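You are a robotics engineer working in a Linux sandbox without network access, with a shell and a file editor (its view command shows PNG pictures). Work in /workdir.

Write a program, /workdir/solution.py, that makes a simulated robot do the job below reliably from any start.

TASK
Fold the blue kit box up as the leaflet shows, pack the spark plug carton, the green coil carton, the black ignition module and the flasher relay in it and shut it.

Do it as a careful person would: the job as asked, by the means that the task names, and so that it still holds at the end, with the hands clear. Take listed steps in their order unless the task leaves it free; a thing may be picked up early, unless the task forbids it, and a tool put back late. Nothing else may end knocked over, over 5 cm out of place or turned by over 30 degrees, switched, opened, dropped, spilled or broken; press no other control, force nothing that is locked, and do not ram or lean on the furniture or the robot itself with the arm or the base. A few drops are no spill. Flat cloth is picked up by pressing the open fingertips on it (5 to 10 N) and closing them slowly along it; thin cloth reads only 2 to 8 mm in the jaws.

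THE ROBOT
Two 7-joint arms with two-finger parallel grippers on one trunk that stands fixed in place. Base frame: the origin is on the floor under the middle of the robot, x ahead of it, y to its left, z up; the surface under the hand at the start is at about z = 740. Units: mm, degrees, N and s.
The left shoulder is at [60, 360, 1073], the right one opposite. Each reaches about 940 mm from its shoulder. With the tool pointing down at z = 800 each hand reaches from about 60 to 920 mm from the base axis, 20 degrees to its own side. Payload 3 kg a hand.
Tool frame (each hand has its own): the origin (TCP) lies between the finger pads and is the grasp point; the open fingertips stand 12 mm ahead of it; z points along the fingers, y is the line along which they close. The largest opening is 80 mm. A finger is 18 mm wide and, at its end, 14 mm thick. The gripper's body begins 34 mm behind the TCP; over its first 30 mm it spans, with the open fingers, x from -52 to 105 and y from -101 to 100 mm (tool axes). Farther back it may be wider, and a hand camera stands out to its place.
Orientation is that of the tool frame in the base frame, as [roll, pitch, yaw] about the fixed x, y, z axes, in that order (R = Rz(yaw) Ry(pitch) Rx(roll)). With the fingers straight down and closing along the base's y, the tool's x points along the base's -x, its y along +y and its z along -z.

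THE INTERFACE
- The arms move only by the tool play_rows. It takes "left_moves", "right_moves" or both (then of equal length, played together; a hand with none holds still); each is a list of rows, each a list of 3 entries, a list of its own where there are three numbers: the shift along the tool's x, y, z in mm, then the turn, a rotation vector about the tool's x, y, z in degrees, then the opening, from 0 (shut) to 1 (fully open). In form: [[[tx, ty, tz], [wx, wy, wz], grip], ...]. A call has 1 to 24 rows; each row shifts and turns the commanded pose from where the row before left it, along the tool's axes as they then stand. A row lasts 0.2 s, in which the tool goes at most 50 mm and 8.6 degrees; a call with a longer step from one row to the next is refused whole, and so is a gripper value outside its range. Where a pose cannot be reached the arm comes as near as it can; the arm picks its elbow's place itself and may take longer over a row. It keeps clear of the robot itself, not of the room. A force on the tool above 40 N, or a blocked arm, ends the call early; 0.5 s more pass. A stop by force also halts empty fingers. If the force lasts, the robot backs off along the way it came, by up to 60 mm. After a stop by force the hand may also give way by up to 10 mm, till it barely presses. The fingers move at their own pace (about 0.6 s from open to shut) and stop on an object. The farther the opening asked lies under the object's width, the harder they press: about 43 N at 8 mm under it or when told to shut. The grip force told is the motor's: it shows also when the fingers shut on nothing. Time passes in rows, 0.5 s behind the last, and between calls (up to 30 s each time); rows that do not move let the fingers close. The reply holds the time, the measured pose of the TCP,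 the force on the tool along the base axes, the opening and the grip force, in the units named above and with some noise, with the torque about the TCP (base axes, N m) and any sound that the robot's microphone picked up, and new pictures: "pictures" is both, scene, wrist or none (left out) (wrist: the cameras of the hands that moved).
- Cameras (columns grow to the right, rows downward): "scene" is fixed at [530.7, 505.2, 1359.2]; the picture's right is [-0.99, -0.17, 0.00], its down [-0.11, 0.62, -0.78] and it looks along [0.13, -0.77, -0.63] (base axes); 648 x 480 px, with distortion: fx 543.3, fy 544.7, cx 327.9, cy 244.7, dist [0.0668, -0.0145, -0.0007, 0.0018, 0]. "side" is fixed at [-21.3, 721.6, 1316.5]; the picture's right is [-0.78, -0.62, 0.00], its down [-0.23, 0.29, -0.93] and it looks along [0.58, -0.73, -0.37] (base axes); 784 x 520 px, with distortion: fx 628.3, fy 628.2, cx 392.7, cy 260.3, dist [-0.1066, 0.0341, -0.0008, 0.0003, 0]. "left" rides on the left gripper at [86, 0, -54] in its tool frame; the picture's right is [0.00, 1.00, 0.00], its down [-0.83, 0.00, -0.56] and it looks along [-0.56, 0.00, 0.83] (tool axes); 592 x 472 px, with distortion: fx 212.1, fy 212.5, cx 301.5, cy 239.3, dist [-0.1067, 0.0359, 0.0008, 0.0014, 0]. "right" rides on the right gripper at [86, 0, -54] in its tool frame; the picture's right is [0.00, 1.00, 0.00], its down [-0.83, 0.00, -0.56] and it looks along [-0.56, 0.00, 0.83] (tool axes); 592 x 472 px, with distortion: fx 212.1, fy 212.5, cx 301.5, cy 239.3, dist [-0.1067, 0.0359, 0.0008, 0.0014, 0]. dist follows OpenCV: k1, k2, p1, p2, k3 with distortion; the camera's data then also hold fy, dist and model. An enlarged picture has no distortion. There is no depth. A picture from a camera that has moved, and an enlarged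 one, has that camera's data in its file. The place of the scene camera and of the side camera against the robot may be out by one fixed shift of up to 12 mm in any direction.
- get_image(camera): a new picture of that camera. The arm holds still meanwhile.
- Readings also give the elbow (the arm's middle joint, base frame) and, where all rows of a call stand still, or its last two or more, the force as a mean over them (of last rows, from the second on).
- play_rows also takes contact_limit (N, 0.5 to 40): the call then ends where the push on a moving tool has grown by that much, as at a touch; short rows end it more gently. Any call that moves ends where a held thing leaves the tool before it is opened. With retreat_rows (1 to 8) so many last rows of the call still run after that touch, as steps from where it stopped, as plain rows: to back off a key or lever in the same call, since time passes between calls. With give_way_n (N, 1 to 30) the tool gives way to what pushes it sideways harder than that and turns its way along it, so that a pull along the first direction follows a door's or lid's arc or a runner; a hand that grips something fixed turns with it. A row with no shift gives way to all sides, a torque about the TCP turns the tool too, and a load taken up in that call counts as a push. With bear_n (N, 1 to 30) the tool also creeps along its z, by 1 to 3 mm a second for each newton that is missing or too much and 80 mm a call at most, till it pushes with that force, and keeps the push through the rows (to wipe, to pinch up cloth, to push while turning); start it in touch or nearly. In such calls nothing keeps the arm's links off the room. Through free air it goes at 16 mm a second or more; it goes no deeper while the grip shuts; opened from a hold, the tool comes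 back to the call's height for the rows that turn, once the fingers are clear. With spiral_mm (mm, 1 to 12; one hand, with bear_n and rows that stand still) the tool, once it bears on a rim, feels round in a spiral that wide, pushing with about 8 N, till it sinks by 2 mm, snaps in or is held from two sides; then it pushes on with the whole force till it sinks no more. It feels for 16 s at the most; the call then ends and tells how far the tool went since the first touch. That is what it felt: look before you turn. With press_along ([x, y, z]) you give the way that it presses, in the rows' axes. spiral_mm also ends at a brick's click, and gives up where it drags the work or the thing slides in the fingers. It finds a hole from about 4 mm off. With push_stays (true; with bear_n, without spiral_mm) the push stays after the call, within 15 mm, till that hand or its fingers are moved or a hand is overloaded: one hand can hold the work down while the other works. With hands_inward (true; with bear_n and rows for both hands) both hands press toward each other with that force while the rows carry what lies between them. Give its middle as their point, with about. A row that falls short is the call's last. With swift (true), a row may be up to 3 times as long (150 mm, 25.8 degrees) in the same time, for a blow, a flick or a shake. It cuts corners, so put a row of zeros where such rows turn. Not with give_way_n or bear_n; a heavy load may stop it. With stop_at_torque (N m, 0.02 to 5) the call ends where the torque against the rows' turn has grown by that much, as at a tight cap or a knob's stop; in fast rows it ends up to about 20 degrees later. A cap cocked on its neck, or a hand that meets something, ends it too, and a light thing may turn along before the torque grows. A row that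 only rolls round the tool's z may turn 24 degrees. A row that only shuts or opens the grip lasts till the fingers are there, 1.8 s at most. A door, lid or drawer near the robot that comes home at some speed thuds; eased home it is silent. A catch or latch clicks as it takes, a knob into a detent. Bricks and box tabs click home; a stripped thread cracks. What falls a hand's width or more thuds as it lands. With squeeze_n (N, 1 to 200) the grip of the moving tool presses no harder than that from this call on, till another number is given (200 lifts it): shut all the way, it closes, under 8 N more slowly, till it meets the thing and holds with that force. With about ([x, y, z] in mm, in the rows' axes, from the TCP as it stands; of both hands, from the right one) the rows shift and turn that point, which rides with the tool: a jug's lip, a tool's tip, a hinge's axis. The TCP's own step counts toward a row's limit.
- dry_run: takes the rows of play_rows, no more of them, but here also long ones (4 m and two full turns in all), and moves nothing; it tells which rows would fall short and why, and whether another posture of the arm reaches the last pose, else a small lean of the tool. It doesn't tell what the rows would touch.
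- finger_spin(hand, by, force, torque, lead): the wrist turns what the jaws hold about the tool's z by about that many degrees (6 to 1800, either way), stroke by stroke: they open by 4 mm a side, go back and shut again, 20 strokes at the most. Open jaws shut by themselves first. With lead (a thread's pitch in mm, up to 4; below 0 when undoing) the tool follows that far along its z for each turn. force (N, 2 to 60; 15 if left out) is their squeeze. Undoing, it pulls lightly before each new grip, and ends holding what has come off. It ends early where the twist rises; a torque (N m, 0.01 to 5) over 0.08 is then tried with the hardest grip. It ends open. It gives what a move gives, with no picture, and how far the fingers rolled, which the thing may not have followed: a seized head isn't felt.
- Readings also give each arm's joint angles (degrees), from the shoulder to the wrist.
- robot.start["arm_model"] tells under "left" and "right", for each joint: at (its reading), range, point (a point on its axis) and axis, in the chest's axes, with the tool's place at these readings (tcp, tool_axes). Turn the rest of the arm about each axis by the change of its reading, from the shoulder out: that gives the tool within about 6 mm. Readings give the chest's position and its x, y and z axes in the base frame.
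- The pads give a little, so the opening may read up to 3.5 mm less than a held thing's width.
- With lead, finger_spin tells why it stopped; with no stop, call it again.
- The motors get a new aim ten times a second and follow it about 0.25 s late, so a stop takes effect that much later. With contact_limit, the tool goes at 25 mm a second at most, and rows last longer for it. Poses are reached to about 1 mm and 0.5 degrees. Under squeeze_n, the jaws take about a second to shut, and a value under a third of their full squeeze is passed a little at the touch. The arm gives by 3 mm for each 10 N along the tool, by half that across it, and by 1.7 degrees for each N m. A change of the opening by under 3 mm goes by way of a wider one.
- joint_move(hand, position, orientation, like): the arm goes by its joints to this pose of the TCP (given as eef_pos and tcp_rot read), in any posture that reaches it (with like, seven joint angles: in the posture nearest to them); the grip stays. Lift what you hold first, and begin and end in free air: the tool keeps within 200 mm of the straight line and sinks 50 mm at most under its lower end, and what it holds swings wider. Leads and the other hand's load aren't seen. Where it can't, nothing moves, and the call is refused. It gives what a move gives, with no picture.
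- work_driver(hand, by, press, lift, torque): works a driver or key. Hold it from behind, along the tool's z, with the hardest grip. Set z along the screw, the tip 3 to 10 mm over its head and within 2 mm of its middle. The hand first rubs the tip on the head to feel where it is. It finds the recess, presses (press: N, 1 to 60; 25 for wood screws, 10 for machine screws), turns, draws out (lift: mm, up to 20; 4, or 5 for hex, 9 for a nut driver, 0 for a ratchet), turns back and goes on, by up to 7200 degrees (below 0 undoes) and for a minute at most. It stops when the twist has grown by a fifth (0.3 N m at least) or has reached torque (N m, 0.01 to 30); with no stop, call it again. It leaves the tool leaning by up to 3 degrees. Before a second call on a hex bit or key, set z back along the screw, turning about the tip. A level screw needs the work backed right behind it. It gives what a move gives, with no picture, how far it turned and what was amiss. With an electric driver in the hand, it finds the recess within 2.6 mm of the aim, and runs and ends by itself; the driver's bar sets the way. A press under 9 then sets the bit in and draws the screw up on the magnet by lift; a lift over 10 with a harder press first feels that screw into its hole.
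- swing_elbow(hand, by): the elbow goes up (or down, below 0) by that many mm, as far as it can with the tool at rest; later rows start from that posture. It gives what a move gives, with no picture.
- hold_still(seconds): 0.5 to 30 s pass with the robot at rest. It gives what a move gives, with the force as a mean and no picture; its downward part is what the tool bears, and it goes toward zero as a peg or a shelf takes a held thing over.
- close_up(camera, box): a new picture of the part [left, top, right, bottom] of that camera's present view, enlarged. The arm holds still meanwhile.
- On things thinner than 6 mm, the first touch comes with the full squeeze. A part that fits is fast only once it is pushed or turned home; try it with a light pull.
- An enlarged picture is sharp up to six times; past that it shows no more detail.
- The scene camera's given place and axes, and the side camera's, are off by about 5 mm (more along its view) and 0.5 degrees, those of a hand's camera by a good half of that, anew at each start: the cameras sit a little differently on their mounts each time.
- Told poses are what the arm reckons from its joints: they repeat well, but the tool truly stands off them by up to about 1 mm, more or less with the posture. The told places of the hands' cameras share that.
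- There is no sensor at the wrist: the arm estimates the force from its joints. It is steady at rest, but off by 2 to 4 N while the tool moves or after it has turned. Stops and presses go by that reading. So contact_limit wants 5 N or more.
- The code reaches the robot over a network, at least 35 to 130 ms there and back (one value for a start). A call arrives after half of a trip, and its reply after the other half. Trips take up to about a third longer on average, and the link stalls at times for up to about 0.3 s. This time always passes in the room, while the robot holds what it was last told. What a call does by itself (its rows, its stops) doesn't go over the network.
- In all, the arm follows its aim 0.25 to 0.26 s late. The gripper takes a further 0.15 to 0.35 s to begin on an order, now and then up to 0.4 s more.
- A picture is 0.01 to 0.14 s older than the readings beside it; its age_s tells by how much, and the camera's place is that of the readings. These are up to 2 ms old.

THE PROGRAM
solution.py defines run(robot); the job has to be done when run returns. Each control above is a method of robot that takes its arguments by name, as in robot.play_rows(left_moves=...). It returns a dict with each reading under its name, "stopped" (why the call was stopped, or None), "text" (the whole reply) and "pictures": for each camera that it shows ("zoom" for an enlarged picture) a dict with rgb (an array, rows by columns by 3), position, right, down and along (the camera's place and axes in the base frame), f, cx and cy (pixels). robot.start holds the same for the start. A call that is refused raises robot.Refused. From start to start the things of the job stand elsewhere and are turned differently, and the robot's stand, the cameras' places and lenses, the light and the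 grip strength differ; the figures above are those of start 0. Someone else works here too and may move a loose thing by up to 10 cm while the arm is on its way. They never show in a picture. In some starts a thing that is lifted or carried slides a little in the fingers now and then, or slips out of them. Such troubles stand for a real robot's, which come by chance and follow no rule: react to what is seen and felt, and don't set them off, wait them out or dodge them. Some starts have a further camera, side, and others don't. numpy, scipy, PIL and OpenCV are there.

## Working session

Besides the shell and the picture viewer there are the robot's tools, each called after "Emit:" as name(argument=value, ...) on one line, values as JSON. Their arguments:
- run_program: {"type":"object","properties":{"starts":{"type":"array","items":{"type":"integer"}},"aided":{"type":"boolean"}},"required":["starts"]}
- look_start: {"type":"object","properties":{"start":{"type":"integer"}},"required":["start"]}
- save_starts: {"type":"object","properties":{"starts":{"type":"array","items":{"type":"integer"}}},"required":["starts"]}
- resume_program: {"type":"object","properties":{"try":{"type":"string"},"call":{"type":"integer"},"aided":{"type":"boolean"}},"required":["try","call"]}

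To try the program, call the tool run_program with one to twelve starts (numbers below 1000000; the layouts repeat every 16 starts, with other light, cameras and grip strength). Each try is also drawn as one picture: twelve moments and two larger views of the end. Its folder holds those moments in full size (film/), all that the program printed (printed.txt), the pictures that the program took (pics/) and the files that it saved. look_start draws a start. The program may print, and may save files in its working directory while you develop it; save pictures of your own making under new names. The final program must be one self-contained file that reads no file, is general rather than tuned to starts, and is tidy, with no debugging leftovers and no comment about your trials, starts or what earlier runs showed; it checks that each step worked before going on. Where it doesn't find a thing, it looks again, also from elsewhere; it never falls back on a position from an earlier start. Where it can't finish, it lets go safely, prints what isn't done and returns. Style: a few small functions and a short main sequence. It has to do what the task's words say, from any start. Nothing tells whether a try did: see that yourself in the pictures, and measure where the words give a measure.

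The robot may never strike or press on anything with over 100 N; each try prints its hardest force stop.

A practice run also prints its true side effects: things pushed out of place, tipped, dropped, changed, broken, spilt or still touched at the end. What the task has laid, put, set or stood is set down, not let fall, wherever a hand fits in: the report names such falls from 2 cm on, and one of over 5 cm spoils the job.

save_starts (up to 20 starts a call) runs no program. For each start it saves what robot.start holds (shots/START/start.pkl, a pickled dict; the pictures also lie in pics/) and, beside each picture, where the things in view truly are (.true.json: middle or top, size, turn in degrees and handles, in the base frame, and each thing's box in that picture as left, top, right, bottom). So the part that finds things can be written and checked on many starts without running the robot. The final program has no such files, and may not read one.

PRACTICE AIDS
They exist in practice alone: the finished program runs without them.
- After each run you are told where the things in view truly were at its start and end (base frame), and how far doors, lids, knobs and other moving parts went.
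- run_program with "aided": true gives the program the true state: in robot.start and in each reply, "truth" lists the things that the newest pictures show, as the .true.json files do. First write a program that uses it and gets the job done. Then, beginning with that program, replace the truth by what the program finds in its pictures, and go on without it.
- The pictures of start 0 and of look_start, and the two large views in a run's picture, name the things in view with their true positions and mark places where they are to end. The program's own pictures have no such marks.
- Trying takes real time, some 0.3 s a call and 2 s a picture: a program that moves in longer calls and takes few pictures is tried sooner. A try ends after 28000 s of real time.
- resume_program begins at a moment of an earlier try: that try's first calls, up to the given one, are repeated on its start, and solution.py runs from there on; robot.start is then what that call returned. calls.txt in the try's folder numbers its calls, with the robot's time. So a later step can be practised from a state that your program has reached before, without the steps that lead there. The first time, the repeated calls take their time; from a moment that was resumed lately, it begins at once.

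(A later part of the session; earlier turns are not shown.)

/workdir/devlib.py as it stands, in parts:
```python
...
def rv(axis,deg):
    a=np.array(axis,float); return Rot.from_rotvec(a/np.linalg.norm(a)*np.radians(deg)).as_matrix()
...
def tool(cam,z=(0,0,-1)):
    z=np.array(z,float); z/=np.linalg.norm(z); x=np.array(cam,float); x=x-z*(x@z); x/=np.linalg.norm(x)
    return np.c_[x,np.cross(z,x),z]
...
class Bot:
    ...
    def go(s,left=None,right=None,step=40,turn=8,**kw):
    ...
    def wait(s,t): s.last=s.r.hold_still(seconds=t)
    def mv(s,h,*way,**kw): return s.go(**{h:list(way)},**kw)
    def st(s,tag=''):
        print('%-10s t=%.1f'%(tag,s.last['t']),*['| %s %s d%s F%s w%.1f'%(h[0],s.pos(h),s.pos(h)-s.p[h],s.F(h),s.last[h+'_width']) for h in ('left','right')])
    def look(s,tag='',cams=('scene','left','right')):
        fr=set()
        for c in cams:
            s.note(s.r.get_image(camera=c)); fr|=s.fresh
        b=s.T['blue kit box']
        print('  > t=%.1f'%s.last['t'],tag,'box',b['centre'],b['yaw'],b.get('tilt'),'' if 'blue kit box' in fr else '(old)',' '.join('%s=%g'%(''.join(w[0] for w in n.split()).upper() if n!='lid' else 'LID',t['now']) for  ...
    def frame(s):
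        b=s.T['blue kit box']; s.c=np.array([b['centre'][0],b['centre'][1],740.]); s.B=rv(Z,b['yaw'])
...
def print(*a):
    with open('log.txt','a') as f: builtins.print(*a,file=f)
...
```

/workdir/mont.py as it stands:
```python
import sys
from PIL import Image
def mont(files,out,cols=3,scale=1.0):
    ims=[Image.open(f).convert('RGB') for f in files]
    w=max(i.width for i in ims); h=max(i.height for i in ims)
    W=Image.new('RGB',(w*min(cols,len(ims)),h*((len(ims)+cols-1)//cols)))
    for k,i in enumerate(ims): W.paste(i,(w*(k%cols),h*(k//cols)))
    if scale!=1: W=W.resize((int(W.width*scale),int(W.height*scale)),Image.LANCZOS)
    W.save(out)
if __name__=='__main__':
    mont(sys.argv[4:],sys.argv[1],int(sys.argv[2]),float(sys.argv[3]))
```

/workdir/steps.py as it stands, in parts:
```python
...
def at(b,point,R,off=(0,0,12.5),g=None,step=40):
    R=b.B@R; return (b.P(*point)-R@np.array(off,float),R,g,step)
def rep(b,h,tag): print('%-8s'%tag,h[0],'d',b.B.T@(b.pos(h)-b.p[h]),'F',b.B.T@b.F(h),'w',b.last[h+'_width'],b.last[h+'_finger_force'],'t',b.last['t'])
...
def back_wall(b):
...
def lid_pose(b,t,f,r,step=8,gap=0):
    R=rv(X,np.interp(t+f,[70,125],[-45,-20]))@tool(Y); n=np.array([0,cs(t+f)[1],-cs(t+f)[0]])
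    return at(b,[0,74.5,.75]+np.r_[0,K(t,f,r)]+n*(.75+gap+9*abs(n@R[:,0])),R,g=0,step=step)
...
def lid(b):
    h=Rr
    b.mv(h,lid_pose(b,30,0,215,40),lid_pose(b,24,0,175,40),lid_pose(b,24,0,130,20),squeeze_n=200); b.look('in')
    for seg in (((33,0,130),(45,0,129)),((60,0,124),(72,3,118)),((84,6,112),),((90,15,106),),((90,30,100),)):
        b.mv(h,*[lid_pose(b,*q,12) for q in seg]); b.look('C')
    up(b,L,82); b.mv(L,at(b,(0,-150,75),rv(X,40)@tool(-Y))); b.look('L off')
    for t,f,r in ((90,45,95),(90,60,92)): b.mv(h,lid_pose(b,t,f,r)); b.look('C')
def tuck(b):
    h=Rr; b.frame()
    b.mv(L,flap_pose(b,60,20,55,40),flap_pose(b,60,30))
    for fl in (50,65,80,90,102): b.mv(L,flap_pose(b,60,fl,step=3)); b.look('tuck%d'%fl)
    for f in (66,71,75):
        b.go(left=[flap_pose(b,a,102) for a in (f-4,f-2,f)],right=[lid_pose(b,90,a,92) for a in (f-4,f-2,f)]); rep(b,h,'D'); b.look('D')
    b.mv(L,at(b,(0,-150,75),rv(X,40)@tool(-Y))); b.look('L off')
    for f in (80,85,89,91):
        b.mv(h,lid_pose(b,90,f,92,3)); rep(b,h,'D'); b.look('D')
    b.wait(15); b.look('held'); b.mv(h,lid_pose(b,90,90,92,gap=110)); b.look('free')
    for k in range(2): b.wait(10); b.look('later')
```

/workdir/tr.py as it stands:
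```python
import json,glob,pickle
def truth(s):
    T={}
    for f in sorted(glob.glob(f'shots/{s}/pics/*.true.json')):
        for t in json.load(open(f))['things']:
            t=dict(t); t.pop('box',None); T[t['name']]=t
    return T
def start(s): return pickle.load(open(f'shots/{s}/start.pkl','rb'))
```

```bash
cd /workdir && ./lg | tail -42; tail -4 $(ls -d runs/*|tail -1)/calls.txt; d=$(ls -d runs/*|tail -1); python3 mont.py pics/a.png 4 0.7 $(ls $d/pics/*left.png | tail -16)
```

```text
/workdir/runs/048_start8
  > t=484.4  box [602.0, -113.0, 741.0] 179.0 0  FW=89.4 IW=90 LLW=93.2 LS=89.2 LF=44.1 RBE=91.5 RFE=89.6 RLW=91.1 RS=89.2 WT=89.2
  > t=488.8 in box [602.0, -113.0, 741.0] 179.0 0  BW=35.5 FW=89.4 IW=90 LBE=89.9 LLW=93.2 LS=89.2 LF=44.1 RBE=91.5 RFE=89.6 RLW=91.1 RS=89.2 WT=89.2
  > t=490.9 C box [602.0, -113.0, 741.0] 179.0 0  BW=44.6 FW=89.4 LBE=89.9 LLW=93.2 LS=89.2 LF=44.1 RBE=91.5 RLW=91.1 RS=89.2 WT=89.2
  > t=493.2 C box [602.0, -113.0, 741.0] 179.0 0  BW=70.7 FW=89.4 LBE=89.9 LLW=93.2 LS=89.2 LID=4.1 LF=44.1 RBE=91.5 RLW=91.1 RS=89.2 WT=89.3
  > t=494.8 C box [602.0, -112.0, 741.0] 179.0 0  BW=83.5 FW=89.4 LBE=89.9 LLW=93.2 LS=89.2 LID=6.2 LF=44.1 RBE=91.5 RLW=91.1 RS=89.2 WT=89.3
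  > t=496.1 C box [602.0, -112.0, 742.0] 179.0 0  BW=90.5 FW=89.4 LBE=90.1 LLW=93.2 LS=89.2 LID=13.5 LF=44.1 RBE=91.5 RLW=91.1 RS=89.2 WT=89.3
  > t=497.4 C box [602.0, -112.0, 741.0] 179.0 0  BW=90.5 FW=89.4 LBE=90.1 LLW=93.2 LS=89.2 LID=29 LF=44 RBE=91.5 RLW=91.1 RS=89.2 WT=89.3
  > t=499.4 L off box [602.0, -112.0, 741.0] 179.0 0  BW=90.5 FW=89.5 LBE=90.1 LLW=93.2 LID=29 LF=44 RBE=91.5 RLW=91.1 RS=89.2 WT=89.3
  > t=500.9 C box [602.0, -111.0, 741.0] 179.0 0  BW=90.5 FW=89.5 LBE=90.1 LLW=93.2 LS=89.2 LID=43.6 LF=43.9 RBE=91.5 RLW=91.1 RS=89.2 WT=89.3
  > t=502.4 C box [602.0, -111.0, 741.0] 179.0 0  BW=90.5 FW=89.5 LBE=90.1 LLW=93.2 LS=89.2 LID=58.9 LF=43.9 RBE=91.5 RLW=91.1 RS=89.2 WT=89.3
  > t=505.6 tuck50 box [602.0, -111.0, 741.0] 179.0 0  BW=90.3 FW=89.5 LBE=90.1 LLW=93.2 LS=89.2 LID=59.1 LF=56.2 RBE=91.5 RLW=91.1 RS=89.2 WT=89.3
  > t=506.9 tuck65 box [602.0, -111.0, 741.0] 179.0 0  BW=90 FW=89.5 LBE=90.1 LLW=93.2 LS=89.2 LID=59.5 LF=66.3 RBE=91.5 RLW=91.1 RS=89.2 WT=89.3
  > t=508.2 tuck80 box [602.0, -111.0, 741.0] 179.0 0  BW=85.1 FW=89.5 LBE=90 LLW=93.2 LS=89.2 LID=66 LF=69.6 RBE=90 RLW=91.1 RS=89.2 WT=89.3
  > t=509.6 tuck90 box [602.0, -112.0, 741.0] 179.0 0  BW=85 FW=89.5 LBE=89.3 LLW=93.2 LS=89.2 LID=65.7 LF=80.5 RBE=89.3 RLW=91.1 RS=89.2 WT=89.3
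  > t=510.9 tuck102 box [602.0, -112.0, 741.0] 179.0 0  BW=85 FW=89.5 LBE=89.3 LLW=93.2 LS=89.2 LID=65.7 LF=91.1 RBE=89.3 RLW=91.1 RS=89.2 WT=89.3
D        r d [ 1.  -0.5  0.5] F [2.4 0.7 1.4] w 0.0 27.7 t 512.2
  > t=512.2 D box [602.0, -113.0, 741.0] 179.0 0  BW=85.9 FW=89.5 LBE=89.4 LLW=93 LS=89.2 LID=71.2 LF=91.2 RBE=89.4 RLW=91 RS=89.2 WT=89.3
D        r d [ 0.7 -0.3  0.6] F [ 4.2 -0.   2. ] w 0.0 27.0 t 513.5
  > t=513.5 D box [602.0, -116.0, 741.0] 179.0 0  BW=86.4 FW=89.5 LBE=89.4 LLW=92.8 LS=89.2 LID=75.9 LF=85.5 RBE=89.4 RLW=90.8 RS=89.2 WT=89.3
D        r d [0.2 1.  5.1] F [ 6.9  4.4 12.8] w 0.0 27.5 t 514.8
  > t=514.8 D box [602.0, -116.0, 741.0] 179.0 0  BW=86.5 FW=89.6 LBE=89.4 LLW=92.8 LS=89.2 LID=76.6 LF=83.3 RBE=89.4 RLW=90.8 RS=89.2 WT=89.2
  > t=516.9 L off box [602.0, -116.0, 741.0] 179.0 0  BW=88.2 FW=89.5 LBE=89.5 LLW=92.8 LS=89.2 LID=77.8 LF=49.7 RBE=89.5 RLW=90.8 RS=89.2 WT=89.2
D        r d [ 0.4 -0.5  0.1] F [2.1 0.2 1.1] w 0.0 27.6 t 518.2
  > t=518.2 D box [602.0, -116.0, 741.0] 179.0 0  BW=89.2 FW=89.5 LBE=89.6 LLW=92.8 LS=89.2 LID=81.4 LF=49.5 RBE=89.6 RLW=90.8 RS=89.2 WT=89.2
D        r d [ 1.  -0.4  0.4] F [ 3.5 -0.1  1.8] w 0.0 27.6 t 519.7
  > t=519.7 D box [602.0, -116.0, 741.0] 179.0 0  BW=89.6 FW=89.5 LBE=89.6 LLW=92.8 LS=89.2 LID=85.5 LF=49.5 RBE=89.6 RLW=90.8 RS=89.2 WT=89.2
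D        r d [ 0.3 -0.7  2. ] F [ 4.3 -0.2  6.9] w 0.0 27.2 t 520.8
  > t=520.8 D box [602.0, -116.0, 741.0] 179.0 0  BW=90.3 FW=89.5 LBE=89.8 LLW=92.8 LS=89.2 LID=87.5 LF=29.6 RBE=89.8 RLW=90.8 RS=89.2 WT=89.2
D        r d [ 0.  -0.9  3.8] F [ 6.2 -0.4  9.2] w 0.0 27.6 t 521.7
  > t=521.7 D box [602.0, -116.0, 741.0] 179.0 0  BW=90.5 FW=89.5 LBE=90 LLW=92.8 LS=89.2 LID=87.9 LF=19.3 RBE=90 RLW=90.8 RS=89.2 WT=89.2
  > t=537.5 held box [603.0, -116.0, 741.0] 179.0 0  BW=90.5 FW=89.5 LBE=90 LLW=92.8 LS=89.2 LID=88.3 LF=12.1 RBE=90 RLW=90.8 RS=89.2 WT=89.2
  > t=541.0 free box [602.0, -116.0, 741.0] 179.0 0  BW=83.1 FW=89.5 LBE=89.2 LLW=92.8 LS=89.2 LID=57.2 LF=27.7 RBE=89.2 RLW=90.8 RS=89.2 WT=89.2
  > t=551.7 later box [602.0, -116.0, 741.0] 179.0 0  BW=83.1 FW=89.5 LBE=89.2 LLW=92.8 LS=89.2 LID=57.2 LF=27.7 RBE=89.2 RLW=90.8 RS=89.2 WT=89.2
  > t=562.4 later box [602.0, -116.0, 741.0] 179.0 0  BW=83.1 FW=89.5 LBE=89.2 LLW=92.8 LS=89.2 LID=57.2 LF=27.7 RBE=89.2 RLW=90.8 RS=89.2 WT=89.2
421 562.4 s hold_still
422 562.4 s get_image
423 562.5 s get_image
424 562.5 s get_image
```

```bash
cd /workdir && grep -n " 502.[34]" runs/048_start8/calls.txt; python3 - <<'E'
s=open('steps.py').read()
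i=s.index('def tuck(b)')
s=s[:i]+'''def tuck(b):
    h=Rr; b.frame(); R=rv(X,36)@tool(-Y)
    def T(y,z,step=4): return at(b,(0,y,z),R,[-9,0,12.5],1,step)
    b.mv(L,T(-105,115,40),T(-85,110),T(-70,97),T(-59,86)); b.look('tuck'); rep(b,L,'tuck')
    for f,z in ((63,81),(66,75),(69,70),(72,67),(75,67)):
        b.go(left=[T(-59,z,9)],right=[lid_pose(b,90,f,92)]); rep(b,h,'D'); b.look('D')
    b.mv(L,T(-70,70),T(-150,75,40)); b.look('L off')
    for f in (80,85,89,91.5):
        b.mv(h,lid_pose(b,90,f,92,3)); rep(b,h,'D'); b.look('D')
    b.wait(15); b.look('held'); b.mv(h,lid_pose(b,90,90,92,gap=110)); b.look('free')
    for k in range(2): b.wait(10); b.look('later')
'''
open('steps.py','w').write(s)
E
cat > exp.py <<'E'
def main(b):
    b.look(); b.frame(); tuck(b)
E
./mk
```

```text
352:352 502.4 s play_rows
```

Emit:
resume_program(try="048_start8", call=352, aided=true)

```text
start 8: the program ran to its end; ended at 559 s after 63 calls; force stops 0; side effects: none; picture: runs/049_start8/film.png
truly, at the start (base frame, mm): blue kit box middle [692.0, -93.0, 741.0], turned 177.0 degrees; spark plug carton middle [876.0, -511.0, 752.0], turned -179.0 degrees; blue kit box inside top [692.0, -94.0, 742.0], turned 177.0 degrees; green coil carton middle [658.0, -501.0, 762.0], turned -29.0 degrees; black ignition module middle [590.0, 140.0, 751.0], turned 46.0 degrees; flasher relay middle [751.0, 150.0, 760.0], turned 35.0 degrees; blue kit box right front ear middle [586.0, 14.0, 741.0], turned to -0.0 degrees (shut 90.0, open 0.0); blue kit box right side middle [581.0, -87.0, 741.0], turned to -0.0 degrees (shut 90.0, open 0.0); blue kit box wall top middle [699.0, 36.0, 741.0], turned to -0.0 degrees (shut 90.0, open 0.0); blue kit box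 inner wall middle [700.0, 64.0, 741.0], turned to -0.0 degrees (shut 90.0, open 0.0); blue kit box front wall middle [697.0, 8.0, 741.0], turned to -0.0 degrees (shut 90.0, open 0.0); blue kit box right lid wing middle [580.0, -289.0, 741.0], turned to 0.0 degrees (shut 90.0, open 0.0); blue kit box right back ear middle [576.0, -187.0, 741.0], turned to 0.0 degrees (shut 90.0, open 0.0); blue kit box lid flap middle [678.0, -383.0, 741.0], turned to 0.0 degrees (shut 90.0, open 0.0); blue kit box lid middle [683.0, -290.0, 741.0], turned to 0.0 degrees (shut 90.0, open 0.0); blue kit box back wall middle [687.0, -193.0, 741.0], turned to -0.0 degrees (shut 90.0, open 0.0)
truly, at the end (base frame, mm): blue kit box middle [604.0, -109.0, 741.0], turned 179.0 degrees; spark plug carton middle [606.0, -151.0, 754.0], turned 179.0 degrees; blue kit box inside top [604.0, -110.0, 742.0], turned 179.0 degrees; green coil carton middle [654.0, -94.0, 764.0], turned 0.0 degrees; black ignition module middle [601.0, -94.0, 753.0], turned -90.0 degrees; flasher relay middle [554.0, -94.0, 762.0], turned 124.0 degrees; blue kit box wall top middle [605.0, -36.0, 793.0], turned to 89.2 degrees (shut 90.0, open 0.0); blue kit box front wall middle [606.0, -34.0, 767.0], turned to 89.5 degrees (shut 90.0, open 0.0); blue kit box inner wall middle [605.0, -39.0, 767.0], turned to 90.0 degrees (shut 90.0, open 0.0); blue kit box lid flap middle [605.0, -42.0, 768.0], turned to 86.3 degrees (shut 90.0, open 0.0); blue kit box lid middle [604.0, -114.0, 791.0], turned to 93.6 degrees (shut 90.0, open 0.0); blue kit box right lid wing middle [522.0, -110.0, 771.0], turned to 90.9 degrees (shut 90.0, open 0.0); blue kit box left lid wing middle [686.0, -112.0, 771.0], turned to 92.9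 degrees (shut 90.0, open 0.0); blue kit box right side middle [518.0, -107.0, 767.0], turned to 89.4 degrees (shut 90.0, open 0.0); blue kit box back wall middle [603.0, -184.0, 767.0], turned to 87.8 degrees (shut 90.0, open 0.0); blue kit box left side middle [691.0, -110.0, 767.0], turned to 89.4 degrees (shut 90.0, open 0.0)
truly, parts that move: blue kit box right front ear turns from 90 (shut) to 0 (open) degrees: -0 at the start, -0 to 89.6 on the way, 89.6 at the end; blue kit box right side turns from 90 (shut) to 0 (open) degrees: -0 at the start, -0 to 89.4 on the way, 89.4 at the end; blue kit box wall top turns from 90 (shut) to 0 (open) degrees: -0 at the start, -0 to 89.3 on the way, 89.2 at the end; blue kit box inner wall turns from 90 (shut) to 0 (open) degrees: -0 at the start, -0 to 90 on the way, 90 at the end; blue kit box front wall turns from 90 (shut) to 0 (open) degrees: -0 at the start, -0 to 89.5 on the way, 89.5 at the end; blue kit box right lid wing turns from 90 (shut) to 0 (open) degrees: 0 at the start, 0 to 91.1 on the way, 90.9 at the end; blue kit box right back ear turns from 90 (shut) to 0 (open) degrees: 0 at the start, 0 to 91.5 on the way, 89.5 at the end; blue kit box lid flap turns from 90 (shut) to 0 (open) degrees: 0 at the start, 0 to 113.8 on the way, 86.3 at the end
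```

```bash
cd /workdir && ./lg | tail -42; tail -4 $(ls -d runs/*|tail -1)/calls.txt; d=$(ls -d runs/*|tail -1); python3 mont.py pics/a.png 4 0.7 $(ls $d/pics/*left.png | tail -16)
```

```text
/workdir/runs/049_start8
  > t=502.4  box [602.0, -111.0, 741.0] 179.0 0  BW=90.5 FW=89.5 IW=89.9 LBE=90.1 LFE=89.6 LLW=93.2 LS=89.2 LID=58.9 LF=43.9 RBE=91.5 RFE=89.6 RLW=91.1 RS=89.2 WT=89.3
  > t=506.7 tuck box [603.0, -111.0, 741.0] 179.0 0  BW=90.5 FW=89.5 LBE=90.1 LLW=93.2 LS=89.2 LID=57 LF=95.2 RBE=91.5 RLW=91.1 RS=89.2 WT=89.3
tuck     l d [-0.2 -2.  -1.8] F [-0.6 -3.8 -5.1] w 80.0 0.0 t 506.7
D        r d [-1.1  2.1  4.3] F [ 5.1  5.7 10.5] w 0.0 27.3 t 507.6
  > t=507.6 D box [604.0, -109.0, 741.0] 180.0 0  BW=90.5 FW=89.5 LBE=90.1 LLW=93.2 LS=89.2 LID=59 LF=99.1 RBE=91.5 RLW=91.1 RS=89.2 WT=89.3
D        r d [-1.   1.5  5.1] F [ 5.8  4.4 11.7] w 0.0 27.6 t 508.5
  > t=508.5 D box [605.0, -109.0, 741.0] 180.0 0  BW=90.5 FW=89.5 LBE=90.1 LLW=93.2 LS=89.2 LID=61.8 LF=102.3 RBE=91.5 RLW=91.1 RS=89.2 WT=89.3
D        r d [-1.3  1.1  6. ] F [ 7.1  4.7 13.7] w 0.0 27.0 t 509.4
  > t=509.4 D box [605.0, -108.0, 741.0] 180.0 0  BW=90.5 FW=89.5 LBE=90.1 LLW=93.2 LS=89.2 LID=64.2 LF=105.5 RBE=91.5 RLW=91.1 RS=89.2 WT=89.3
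D        r d [-0.2 -0.2  0.3] F [3.7 0.5 1.6] w 0.0 27.4 t 510.5
  > t=510.5 D box [604.0, -108.0, 741.0] 179.0 0  BW=89.5 FW=89.5 LBE=90.1 LLW=93.2 LS=89.2 LID=72 LF=112.7 RBE=91.5 RLW=91.1 RS=89.2 WT=89.2
D        r d [-0.5 -0.1  0.7] F [2.6 2.  2.5] w 0.0 27.4 t 511.4
  > t=511.4 D box [604.0, -109.0, 741.0] 179.0 0  BW=88.5 FW=89.5 LLW=93.2 LS=89.2 LID=75.8 LF=113.8 RBE=91.5 RLW=91.1 RS=89.2 WT=89.2
  > t=513.3 L off box [604.0, -109.0, 741.0] 179.0 0  BW=87.1 FW=89.5 LLW=93.2 LS=89.2 LID=77.7 LF=94.4 RBE=91.5 RLW=91.1 RS=89.2 WT=89.2
D        r d [ 0.2 -0.5 -0.4] F [3.7 0.6 1.9] w 0.0 27.1 t 514.6
  > t=514.6 D box [604.0, -109.0, 741.0] 179.0 0  BW=87.1 FW=89.5 LLW=93.1 LS=89.2 LID=83.1 LF=93.2 RBE=89.4 RLW=91 RS=89.2 WT=89.2
D        r d [-0.2 -0.7 -0.3] F [ 3.8 -0.   1.2] w 0.0 27.5 t 515.9
  > t=515.9 D box [604.0, -109.0, 741.0] 179.0 0  BW=87.4 FW=89.5 LLW=93 LS=89.2 LID=87.8 LF=91 RBE=89.4 RLW=90.9 RS=89.2 WT=89.2
D        r d [-0.4 -0.2 -0.2] F [ 2.  -0.9  2. ] w 0.0 27.1 t 517.0
  > t=517.0 D box [604.0, -109.0, 741.0] 179.0 0  BW=87.7 FW=89.5 LS=89.2 LID=91.6 LF=88.2 RBE=89.5 RLW=90.9 RS=89.2 WT=89.2
D        r d [-0.4 -0.1  0.8] F [ 3.5 -0.7  2.6] w 0.0 27.6 t 518.1
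  > t=518.1 D box [604.0, -109.0, 741.0] 179.0 0  BW=87.8 FW=89.5 IW=90 LS=89.4 LID=93.3 LF=86.5 RBE=89.5 RLW=90.9 RS=89.4 WT=89.2
  > t=533.8 held box [604.0, -109.0, 741.0] 179.0 0  BW=87.8 FW=89.5 IW=90 LS=89.4 LID=93.6 LF=86.3 RBE=89.5 RLW=90.9 RS=89.4 WT=89.2
  > t=537.5 free box [604.0, -109.0, 741.0] 179.0 0  BW=87.8 FW=89.5 IW=90 LLW=92.9 LS=89.4 LID=93.6 LF=86.3 RBE=89.5 RLW=90.9 RS=89.4 WT=89.2
  > t=548.2 later box [604.0, -109.0, 741.0] 179.0 0  BW=87.8 FW=89.5 IW=90 LLW=92.9 LS=89.4 LID=93.6 LF=86.3 RLW=90.9 RS=89.4 WT=89.2
  > t=558.9 later box [604.0, -109.0, 741.0] 179.0 0  BW=87.8 FW=89.5 IW=90 LLW=92.9 LS=89.4 LID=93.6 LF=86.3 RLW=90.9 RS=89.4 WT=89.2
412 558.9 s hold_still
413 559.0 s get_image
414 559.0 s get_image
415 559.1 s get_image
```

View /workdir/runs/049_start8/film.png

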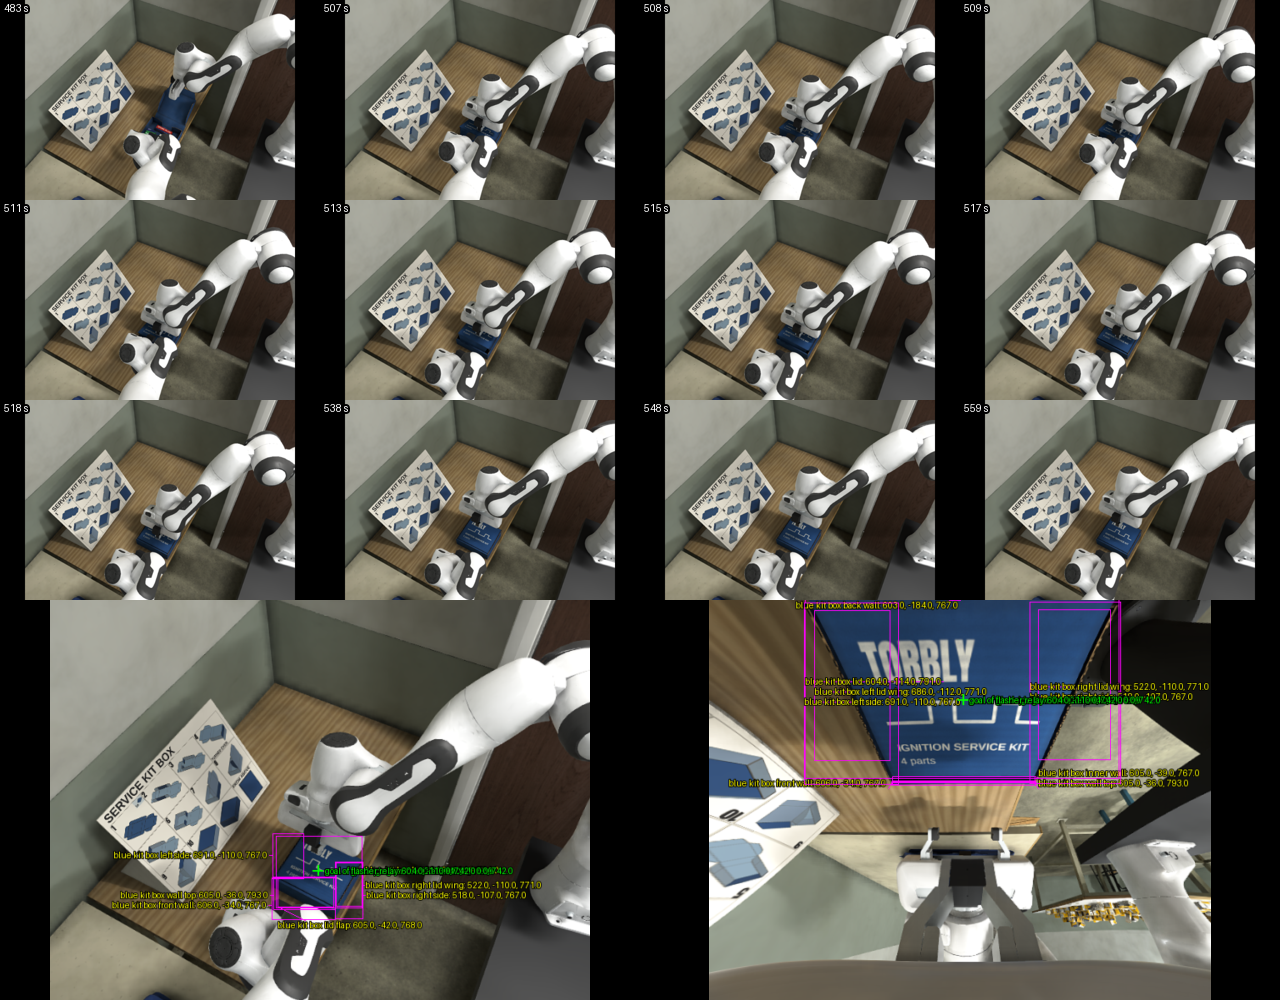

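```bash
cd /workdir
cp steps.py steps_v1.py; cp devlib.py devlib_v1.py; python3 - <<'E'
from tr import *
for s in range(16):
    T=truth(s); st=start(s)
    print(s, list(st['pictures']), 'L',st['left_eef_pos'],'R',st['right_eef_pos'], 'chest',[st[k] for k in st if 'chest' in k][0])
    print('   ',*['%s %s %g;'%(n.split()[-2 if n.endswith('carton') else -1],[int(v) for v in T[n]['centre']],T[n]['yaw']) for n in ('blue kit box','spark plug carton','green coil carton','black ignition module','flasher relay','box leaflet') if n in T], [n for n in T if 'blue kit' not in n and n not in ('spark plug carton','green coil carton','black ignition module','flasher relay','box leaflet')])
E
```

```text
0 ['scene', 'right', 'left', 'side'] L [613.8, 44.4, 1067.9] R [489.4, -405.7, 984.1] chest [-0.1, -0.0, 1073.1]
    box [702, -192, 741] 160; plug [597, -518, 753] 42; coil [797, -541, 762] -87; module [570, 108, 751] 87; relay [805, 75, 760] -27; []
1 ['scene', 'right', 'left', 'side'] L [666.3, 23.5, 1029.6] R [470.5, -431.6, 1074.8] chest [0.1, 0.0, 1072.9]
    box [649, -156, 741] -179; plug [729, -533, 752] 65; coil [733, -635, 762] -160; module [587, 85, 751] 155; relay [665, 97, 760] -6; []
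2 ['scene', 'right', 'left', 'side'] L [600.4, 203.5, 1048.5] R [564.0, -356.8, 1049.3] chest [-0.0, 0.0, 1072.9]
    box [708, -23, 741] -178; plug [529, -237, 752] -108; coil [763, -467, 762] -178; module [833, 170, 751] 53; relay [539, -114, 760] 10; []
3 ['scene', 'right', 'left', 'side'] L [583.8, 109.3, 1051.7] R [476.4, -338.2, 1055.5] chest [-0.1, 0.1, 1073.0]
    box [689, -125, 741] 161; plug [728, -516, 752] -90; coil [733, -618, 762] 147; module [548, 129, 751] 132; relay [689, 127, 760] -75; []
4 ['scene', 'right', 'left', 'side'] L [668.4, 193.9, 1007.9] R [503.2, -301.2, 1069.3] chest [-0.0, -0.1, 1072.9]
    box [691, -102, 741] 164; plug [805, -496, 752] -141; coil [646, -485, 762] 96; module [762, 197, 751] 96; relay [600, 161, 760] -24; []
5 ['scene', 'right', 'left', 'side'] L [481.8, 59.1, 1026.1] R [540.2, -387.1, 1016.5] chest [-0.2, -0.0, 1072.7]
    box [658, -137, 741] 171; plug [604, -473, 753] -158; coil [771, -486, 762] -46; module [628, 179, 751] 121; relay [573, 81, 760] -32; []
6 ['scene', 'right', 'left', 'side'] L [408.4, 40.4, 1071.2] R [465.3, -450.3, 1054.6] chest [0.0, 0.1, 1073.1]
    box [661, -204, 741] 157; plug [594, -546, 753] -117; coil [710, -534, 762] -67; module [608, 148, 751] -167; relay [760, -6, 760] -57; []
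7 ['scene', 'right', 'left', 'side'] L [482.2, 57.2, 1016.2] R [434.5, -376.4, 1070.7] chest [0.0, -0.0, 1073.0]
    box [664, -145, 741] 165; plug [729, -547, 752] 150; coil [612, -489, 762] -21; module [635, 234, 751] -114; relay [537, 203, 760] -53; []
8 ['scene', 'right', 'left', 'side'] L [482.0, 49.3, 1012.9] R [510.7, -370.5, 1079.1] chest [0.0, 0.1, 1073.0]
    box [692, -93, 741] 177; plug [876, -511, 752] -179; coil [658, -501, 762] -29; module [590, 140, 751] 46; relay [751, 150, 760] 35; []
9 ['scene', 'right', 'left', 'side'] L [585.3, 116.1, 1003.7] R [438.5, -413.6, 1019.3] chest [0.1, 0.0, 1073.0]
    box [667, -218, 741] -6; plug [727, -511, 752] -112; coil [570, -546, 762] -95; module [673, 182, 751] -128; relay [547, 131, 760] -85; []
10 ['scene', 'right', 'left', 'side'] L [433.1, 552.5, 1073.9] R [500.7, -391.5, 1018.0] chest [-0.0, -0.0, 1072.9]
    box [715, -181, 741] -179; plug [637, -544, 752] -169; coil [742, -517, 764] -105; module [884, 132, 751] 145; relay [770, 39, 760] -83; ['folded blue t-shirt']
11 ['scene', 'right', 'left', 'side'] L [596.5, 108.9, 985.4] R [585.1, -339.4, 1040.0] chest [0.0, -0.0, 1072.9]
    box [695, -29, 741] 164; plug [678, -525, 752] -135; coil [787, -440, 762] -99; module [547, 184, 751] 57; relay [634, 169, 760] 13; []
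12 ['scene', 'right', 'left', 'side'] L [664.4, 117.4, 1003.2] R [459.6, -306.4, 1007.7] chest [-0.1, 0.0, 1073.0]
    box [693, -53, 741] -177; plug [773, -409, 752] 55; coil [681, -592, 762] -145; module [713, 221, 751] -13; relay [553, 165, 760] 101; []
13 ['scene', 'right', 'left', 'side'] L [408.2, 41.7, 1072.7] R [450.4, -354.1, 980.1] chest [0.1, -0.1, 1073.0]
    box [675, -188, 741] -179; plug [626, -479, 754] 3; coil [759, -534, 762] -13; module [643, 178, 751] -38; relay [784, 125, 760] -126; []
14 ['scene', 'right', 'left', 'side'] L [478.1, 80.9, 1026.0] R [470.8, -380.7, 1063.5] chest [0.1, -0.0, 1073.0]
    box [697, -172, 741] -169; plug [553, -625, 752] 82; coil [656, -557, 762] 24; module [686, 118, 751] -149; relay [606, 99, 760] -37; []
15 ['scene', 'right', 'left', 'side'] L [558.0, 119.2, 1046.3] R [496.0, -290.5, 1067.0] chest [0.0, 0.0, 1073.1]
    box [672, -60, 741] 172; plug [647, -560, 752] 175; coil [631, -442, 762] 40; module [586, 175, 751] -83; relay [683, 185, 760] -2; []
```

```bash
cd /workdir && ls && cat devlib.py
```

```text
cam.py
devlib.py
devlib_v1.py
exp.py
exp_lid1.py
exp_lid2.py
exp_lid3.py
exp_rock.py
lg
lp
mk
mont.py
pics
runs
shots
solution.py
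start0
steps.py
steps_v1.py
tr.py
import numpy as np, pickle
from scipy.spatial.transform import Rotation as Rot, Slerp
np.set_printoptions(precision=1,suppress=True,linewidth=200)
def rv(axis,deg):
    a=np.array(axis,float); return Rot.from_rotvec(a/np.linalg.norm(a)*np.radians(deg)).as_matrix()
X,Y,Z=np.eye(3)
def tool(cam,z=(0,0,-1)):
    z=np.array(z,float); z/=np.linalg.norm(z); x=np.array(cam,float); x=x-z*(x@z); x/=np.linalg.norm(x)
    return np.c_[x,np.cross(z,x),z]
BOXES=[((-26,-104,-130),(26,104,-34)),((-53,-20,-88),(-26,20,-44)),((78,-18,-88),(112,18,-48)),((26,-8,-105),(80,8,-70)),((-14,-26,-34),(14,26,-6)),((-9,-14,-6),(9,14,12.5))]
def hand_pts(g):
    out=[]
    for k,(lo,hi) in enumerate(BOXES):
        G=np.stack(np.meshgrid(*[np.linspace(a,b,max(2,int((b-a)/10))) for a,b in zip(lo,hi)]),-1).reshape(-1,3)
        if k>3: G[:,1]+=np.sign(G[:,1])*40*g
        out.append(G)
    return np.concatenate(out)
def hand_gap(a,b):
    if np.linalg.norm(a[0]-b[0])>380: return 99
    Q=(hand_pts(a[2])@a[1].T+a[0]-b[0])@b[1]
    return min(np.linalg.norm(Q-np.clip(Q,np.array(lo)-Y*40*b[2]*(k>3),np.array(hi)+Y*40*b[2]*(k>3)),axis=1).min() for k,(lo,hi) in enumerate(BOXES))
class Short(Exception): pass
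class Bot:
    def __init__(s,robot):
        s.r=robot; s.last=robot.start; s.p={}; s.R={}; s.g={}; s.T={}
        for h in ('left','right'):
            s.sync(h); s.g[h]=min(1,max(0,s.last[h+'_width']/80))
            if s.g[h]<.04: s.g[h]=0
        s.note(robot.start)
    def note(s,r):
        tr=r.get('truth')
        if tr:
            if isinstance(tr,dict): tr=tr.get('things',tr)
            s.fresh=set()
            for t in tr:
                n=t['name'].replace('blue kit box ',''); s.T[n]=t; s.fresh.add(n)
    def sync(s,h):
        s.p[h]=np.array(s.last[h+'_eef_pos'],float); s.R[h]=Rot.from_euler('xyz',s.last[h+'_tcp_rot'],degrees=True).as_matrix()
    def pos(s,h): return np.array(s.last[h+'_eef_pos'])
    def F(s,h): return np.array(s.last[h+'_ft_force'])
    def rows(s,h,way,step,turn):
        p,R,g=s.p[h],s.R[h],s.g[h]; out=[]
        for w in way:
            q=p if w[0] is None else np.array(w[0],float); Q=w[1] if len(w)>1 and w[1] is not None else R; g=w[2] if len(w)>2 and w[2] is not None else g
            st=w[3] if len(w)>3 else step
            d=Rot.from_matrix(R.T@Q).as_rotvec(); n=max(1,int(np.ceil(max(np.linalg.norm(q-p)/st,np.degrees(np.linalg.norm(d))/turn)-1e-6)))
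            for k in range(1,n+1): out.append((p+(q-p)*k/n,R@Rot.from_rotvec(d*k/n).as_matrix(),g))
            p,R=q,Q
        return out
    def go(s,left=None,right=None,step=40,turn=8,**kw):
        for h,w in (('left',left),('right',right)):
            if w and np.linalg.norm(s.F(h))<4:
                d=s.pos(h)-s.p[h]; s.p[h]=s.p[h]+d-np.clip(d,-.8,.8)
                Rm=Rot.from_euler('xyz',s.last[h+'_tcp_rot'],degrees=True).as_matrix(); d=Rot.from_matrix(s.R[h].T@Rm).as_rotvec(); s.R[h]=s.R[h]@Rot.from_rotvec(d-np.clip(d,-.007,.007)).as_matrix()
        P={h:s.rows(h,w,step,turn) for h,w in (('left',left),('right',right)) if w}
        n=max(len(v) for v in P.values())
        for v in P.values(): v+= [v[-1]]*(n-len(v))
        gp=[hand_gap(*[P[h][i] if h in P else (s.p[h],s.R[h],s.g[h]) for h in ('left','right')]) for i in range(n)]
        if min(gp)<8: print('   HANDS gap',min(gp),'row',np.argmin(gp),'of',n)
        if min(gp)<1: raise Short()
        for i in range(0,n,24):
            a={}
            for h,v in P.items():
                a[h+'_moves']=m=[]
                for p,R,g in v[i:i+24]:
                    m.append([(s.R[h].T@(p-s.p[h])).tolist(),Rot.from_matrix(s.R[h].T@R).as_rotvec(degrees=True).tolist(),float(g)])
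                    s.p[h],s.R[h],s.g[h]=p,R,g
            s.last=s.r.play_rows(**a,**kw); s.note(s.last)
            if s.last['stopped']:
                print('   STOP',list(P),s.last['stopped'][:70])
                for h in P: s.sync(h)
                if 'contact_limit' not in kw: raise Short()
                return s.last['stopped']
            extra=[l for l in s.last['text'].split('\n') if not l.startswith(('t:','left_','right_','chest','left joints','right joints','stops so'))]
            if extra: print('   TXT',[e[:200] for e in extra])
            if 'out of reach' in s.last['text'] or 'bear_n' in kw or 'give_way_n' in kw:
                for h in P: s.sync(h)
                if 'out of reach' in s.last['text']: raise Short()
    def grip(s,h,g,**kw):
        s.last=s.r.play_rows(**{h+'_moves':[[[0,0,0],[0,0,0],g]]},**kw); s.g[h]=g
    def wait(s,t): s.last=s.r.hold_still(seconds=t)
    def mv(s,h,*way,**kw): return s.go(**{h:list(way)},**kw)
    def st(s,tag=''):
        print('%-10s t=%.1f'%(tag,s.last['t']),*['| %s %s d%s F%s w%.1f'%(h[0],s.pos(h),s.pos(h)-s.p[h],s.F(h),s.last[h+'_width']) for h in ('left','right')])
    def look(s,tag='',cams=('scene','left','right')):
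        fr=set()
        for c in cams:
            s.note(s.r.get_image(camera=c)); fr|=s.fresh
        b=s.T['blue kit box']
        print('  > t=%.1f'%s.last['t'],tag,'box',b['centre'],b['yaw'],b.get('tilt'),'' if 'blue kit box' in fr else '(old)',' '.join('%s=%g'%(''.join(w[0] for w in n.split()).upper() if n!='lid' else 'LID',t['now']) for n,t in sorted(s.T.items()) if 'now' in t and n in fr and abs(t['now'])>.5))
    def frame(s):
        b=s.T['blue kit box']; s.c=np.array([b['centre'][0],b['centre'][1],740.]); s.B=rv(Z,b['yaw'])
    def P(s,x,y,z): return s.c+s.B@np.array([x,y,z],float)
import builtins
def print(*a):
    with open('log.txt','a') as f: builtins.print(*a,file=f)
def run(robot):
    try: main(Bot(robot))
    except Short: print('SHORT')
```

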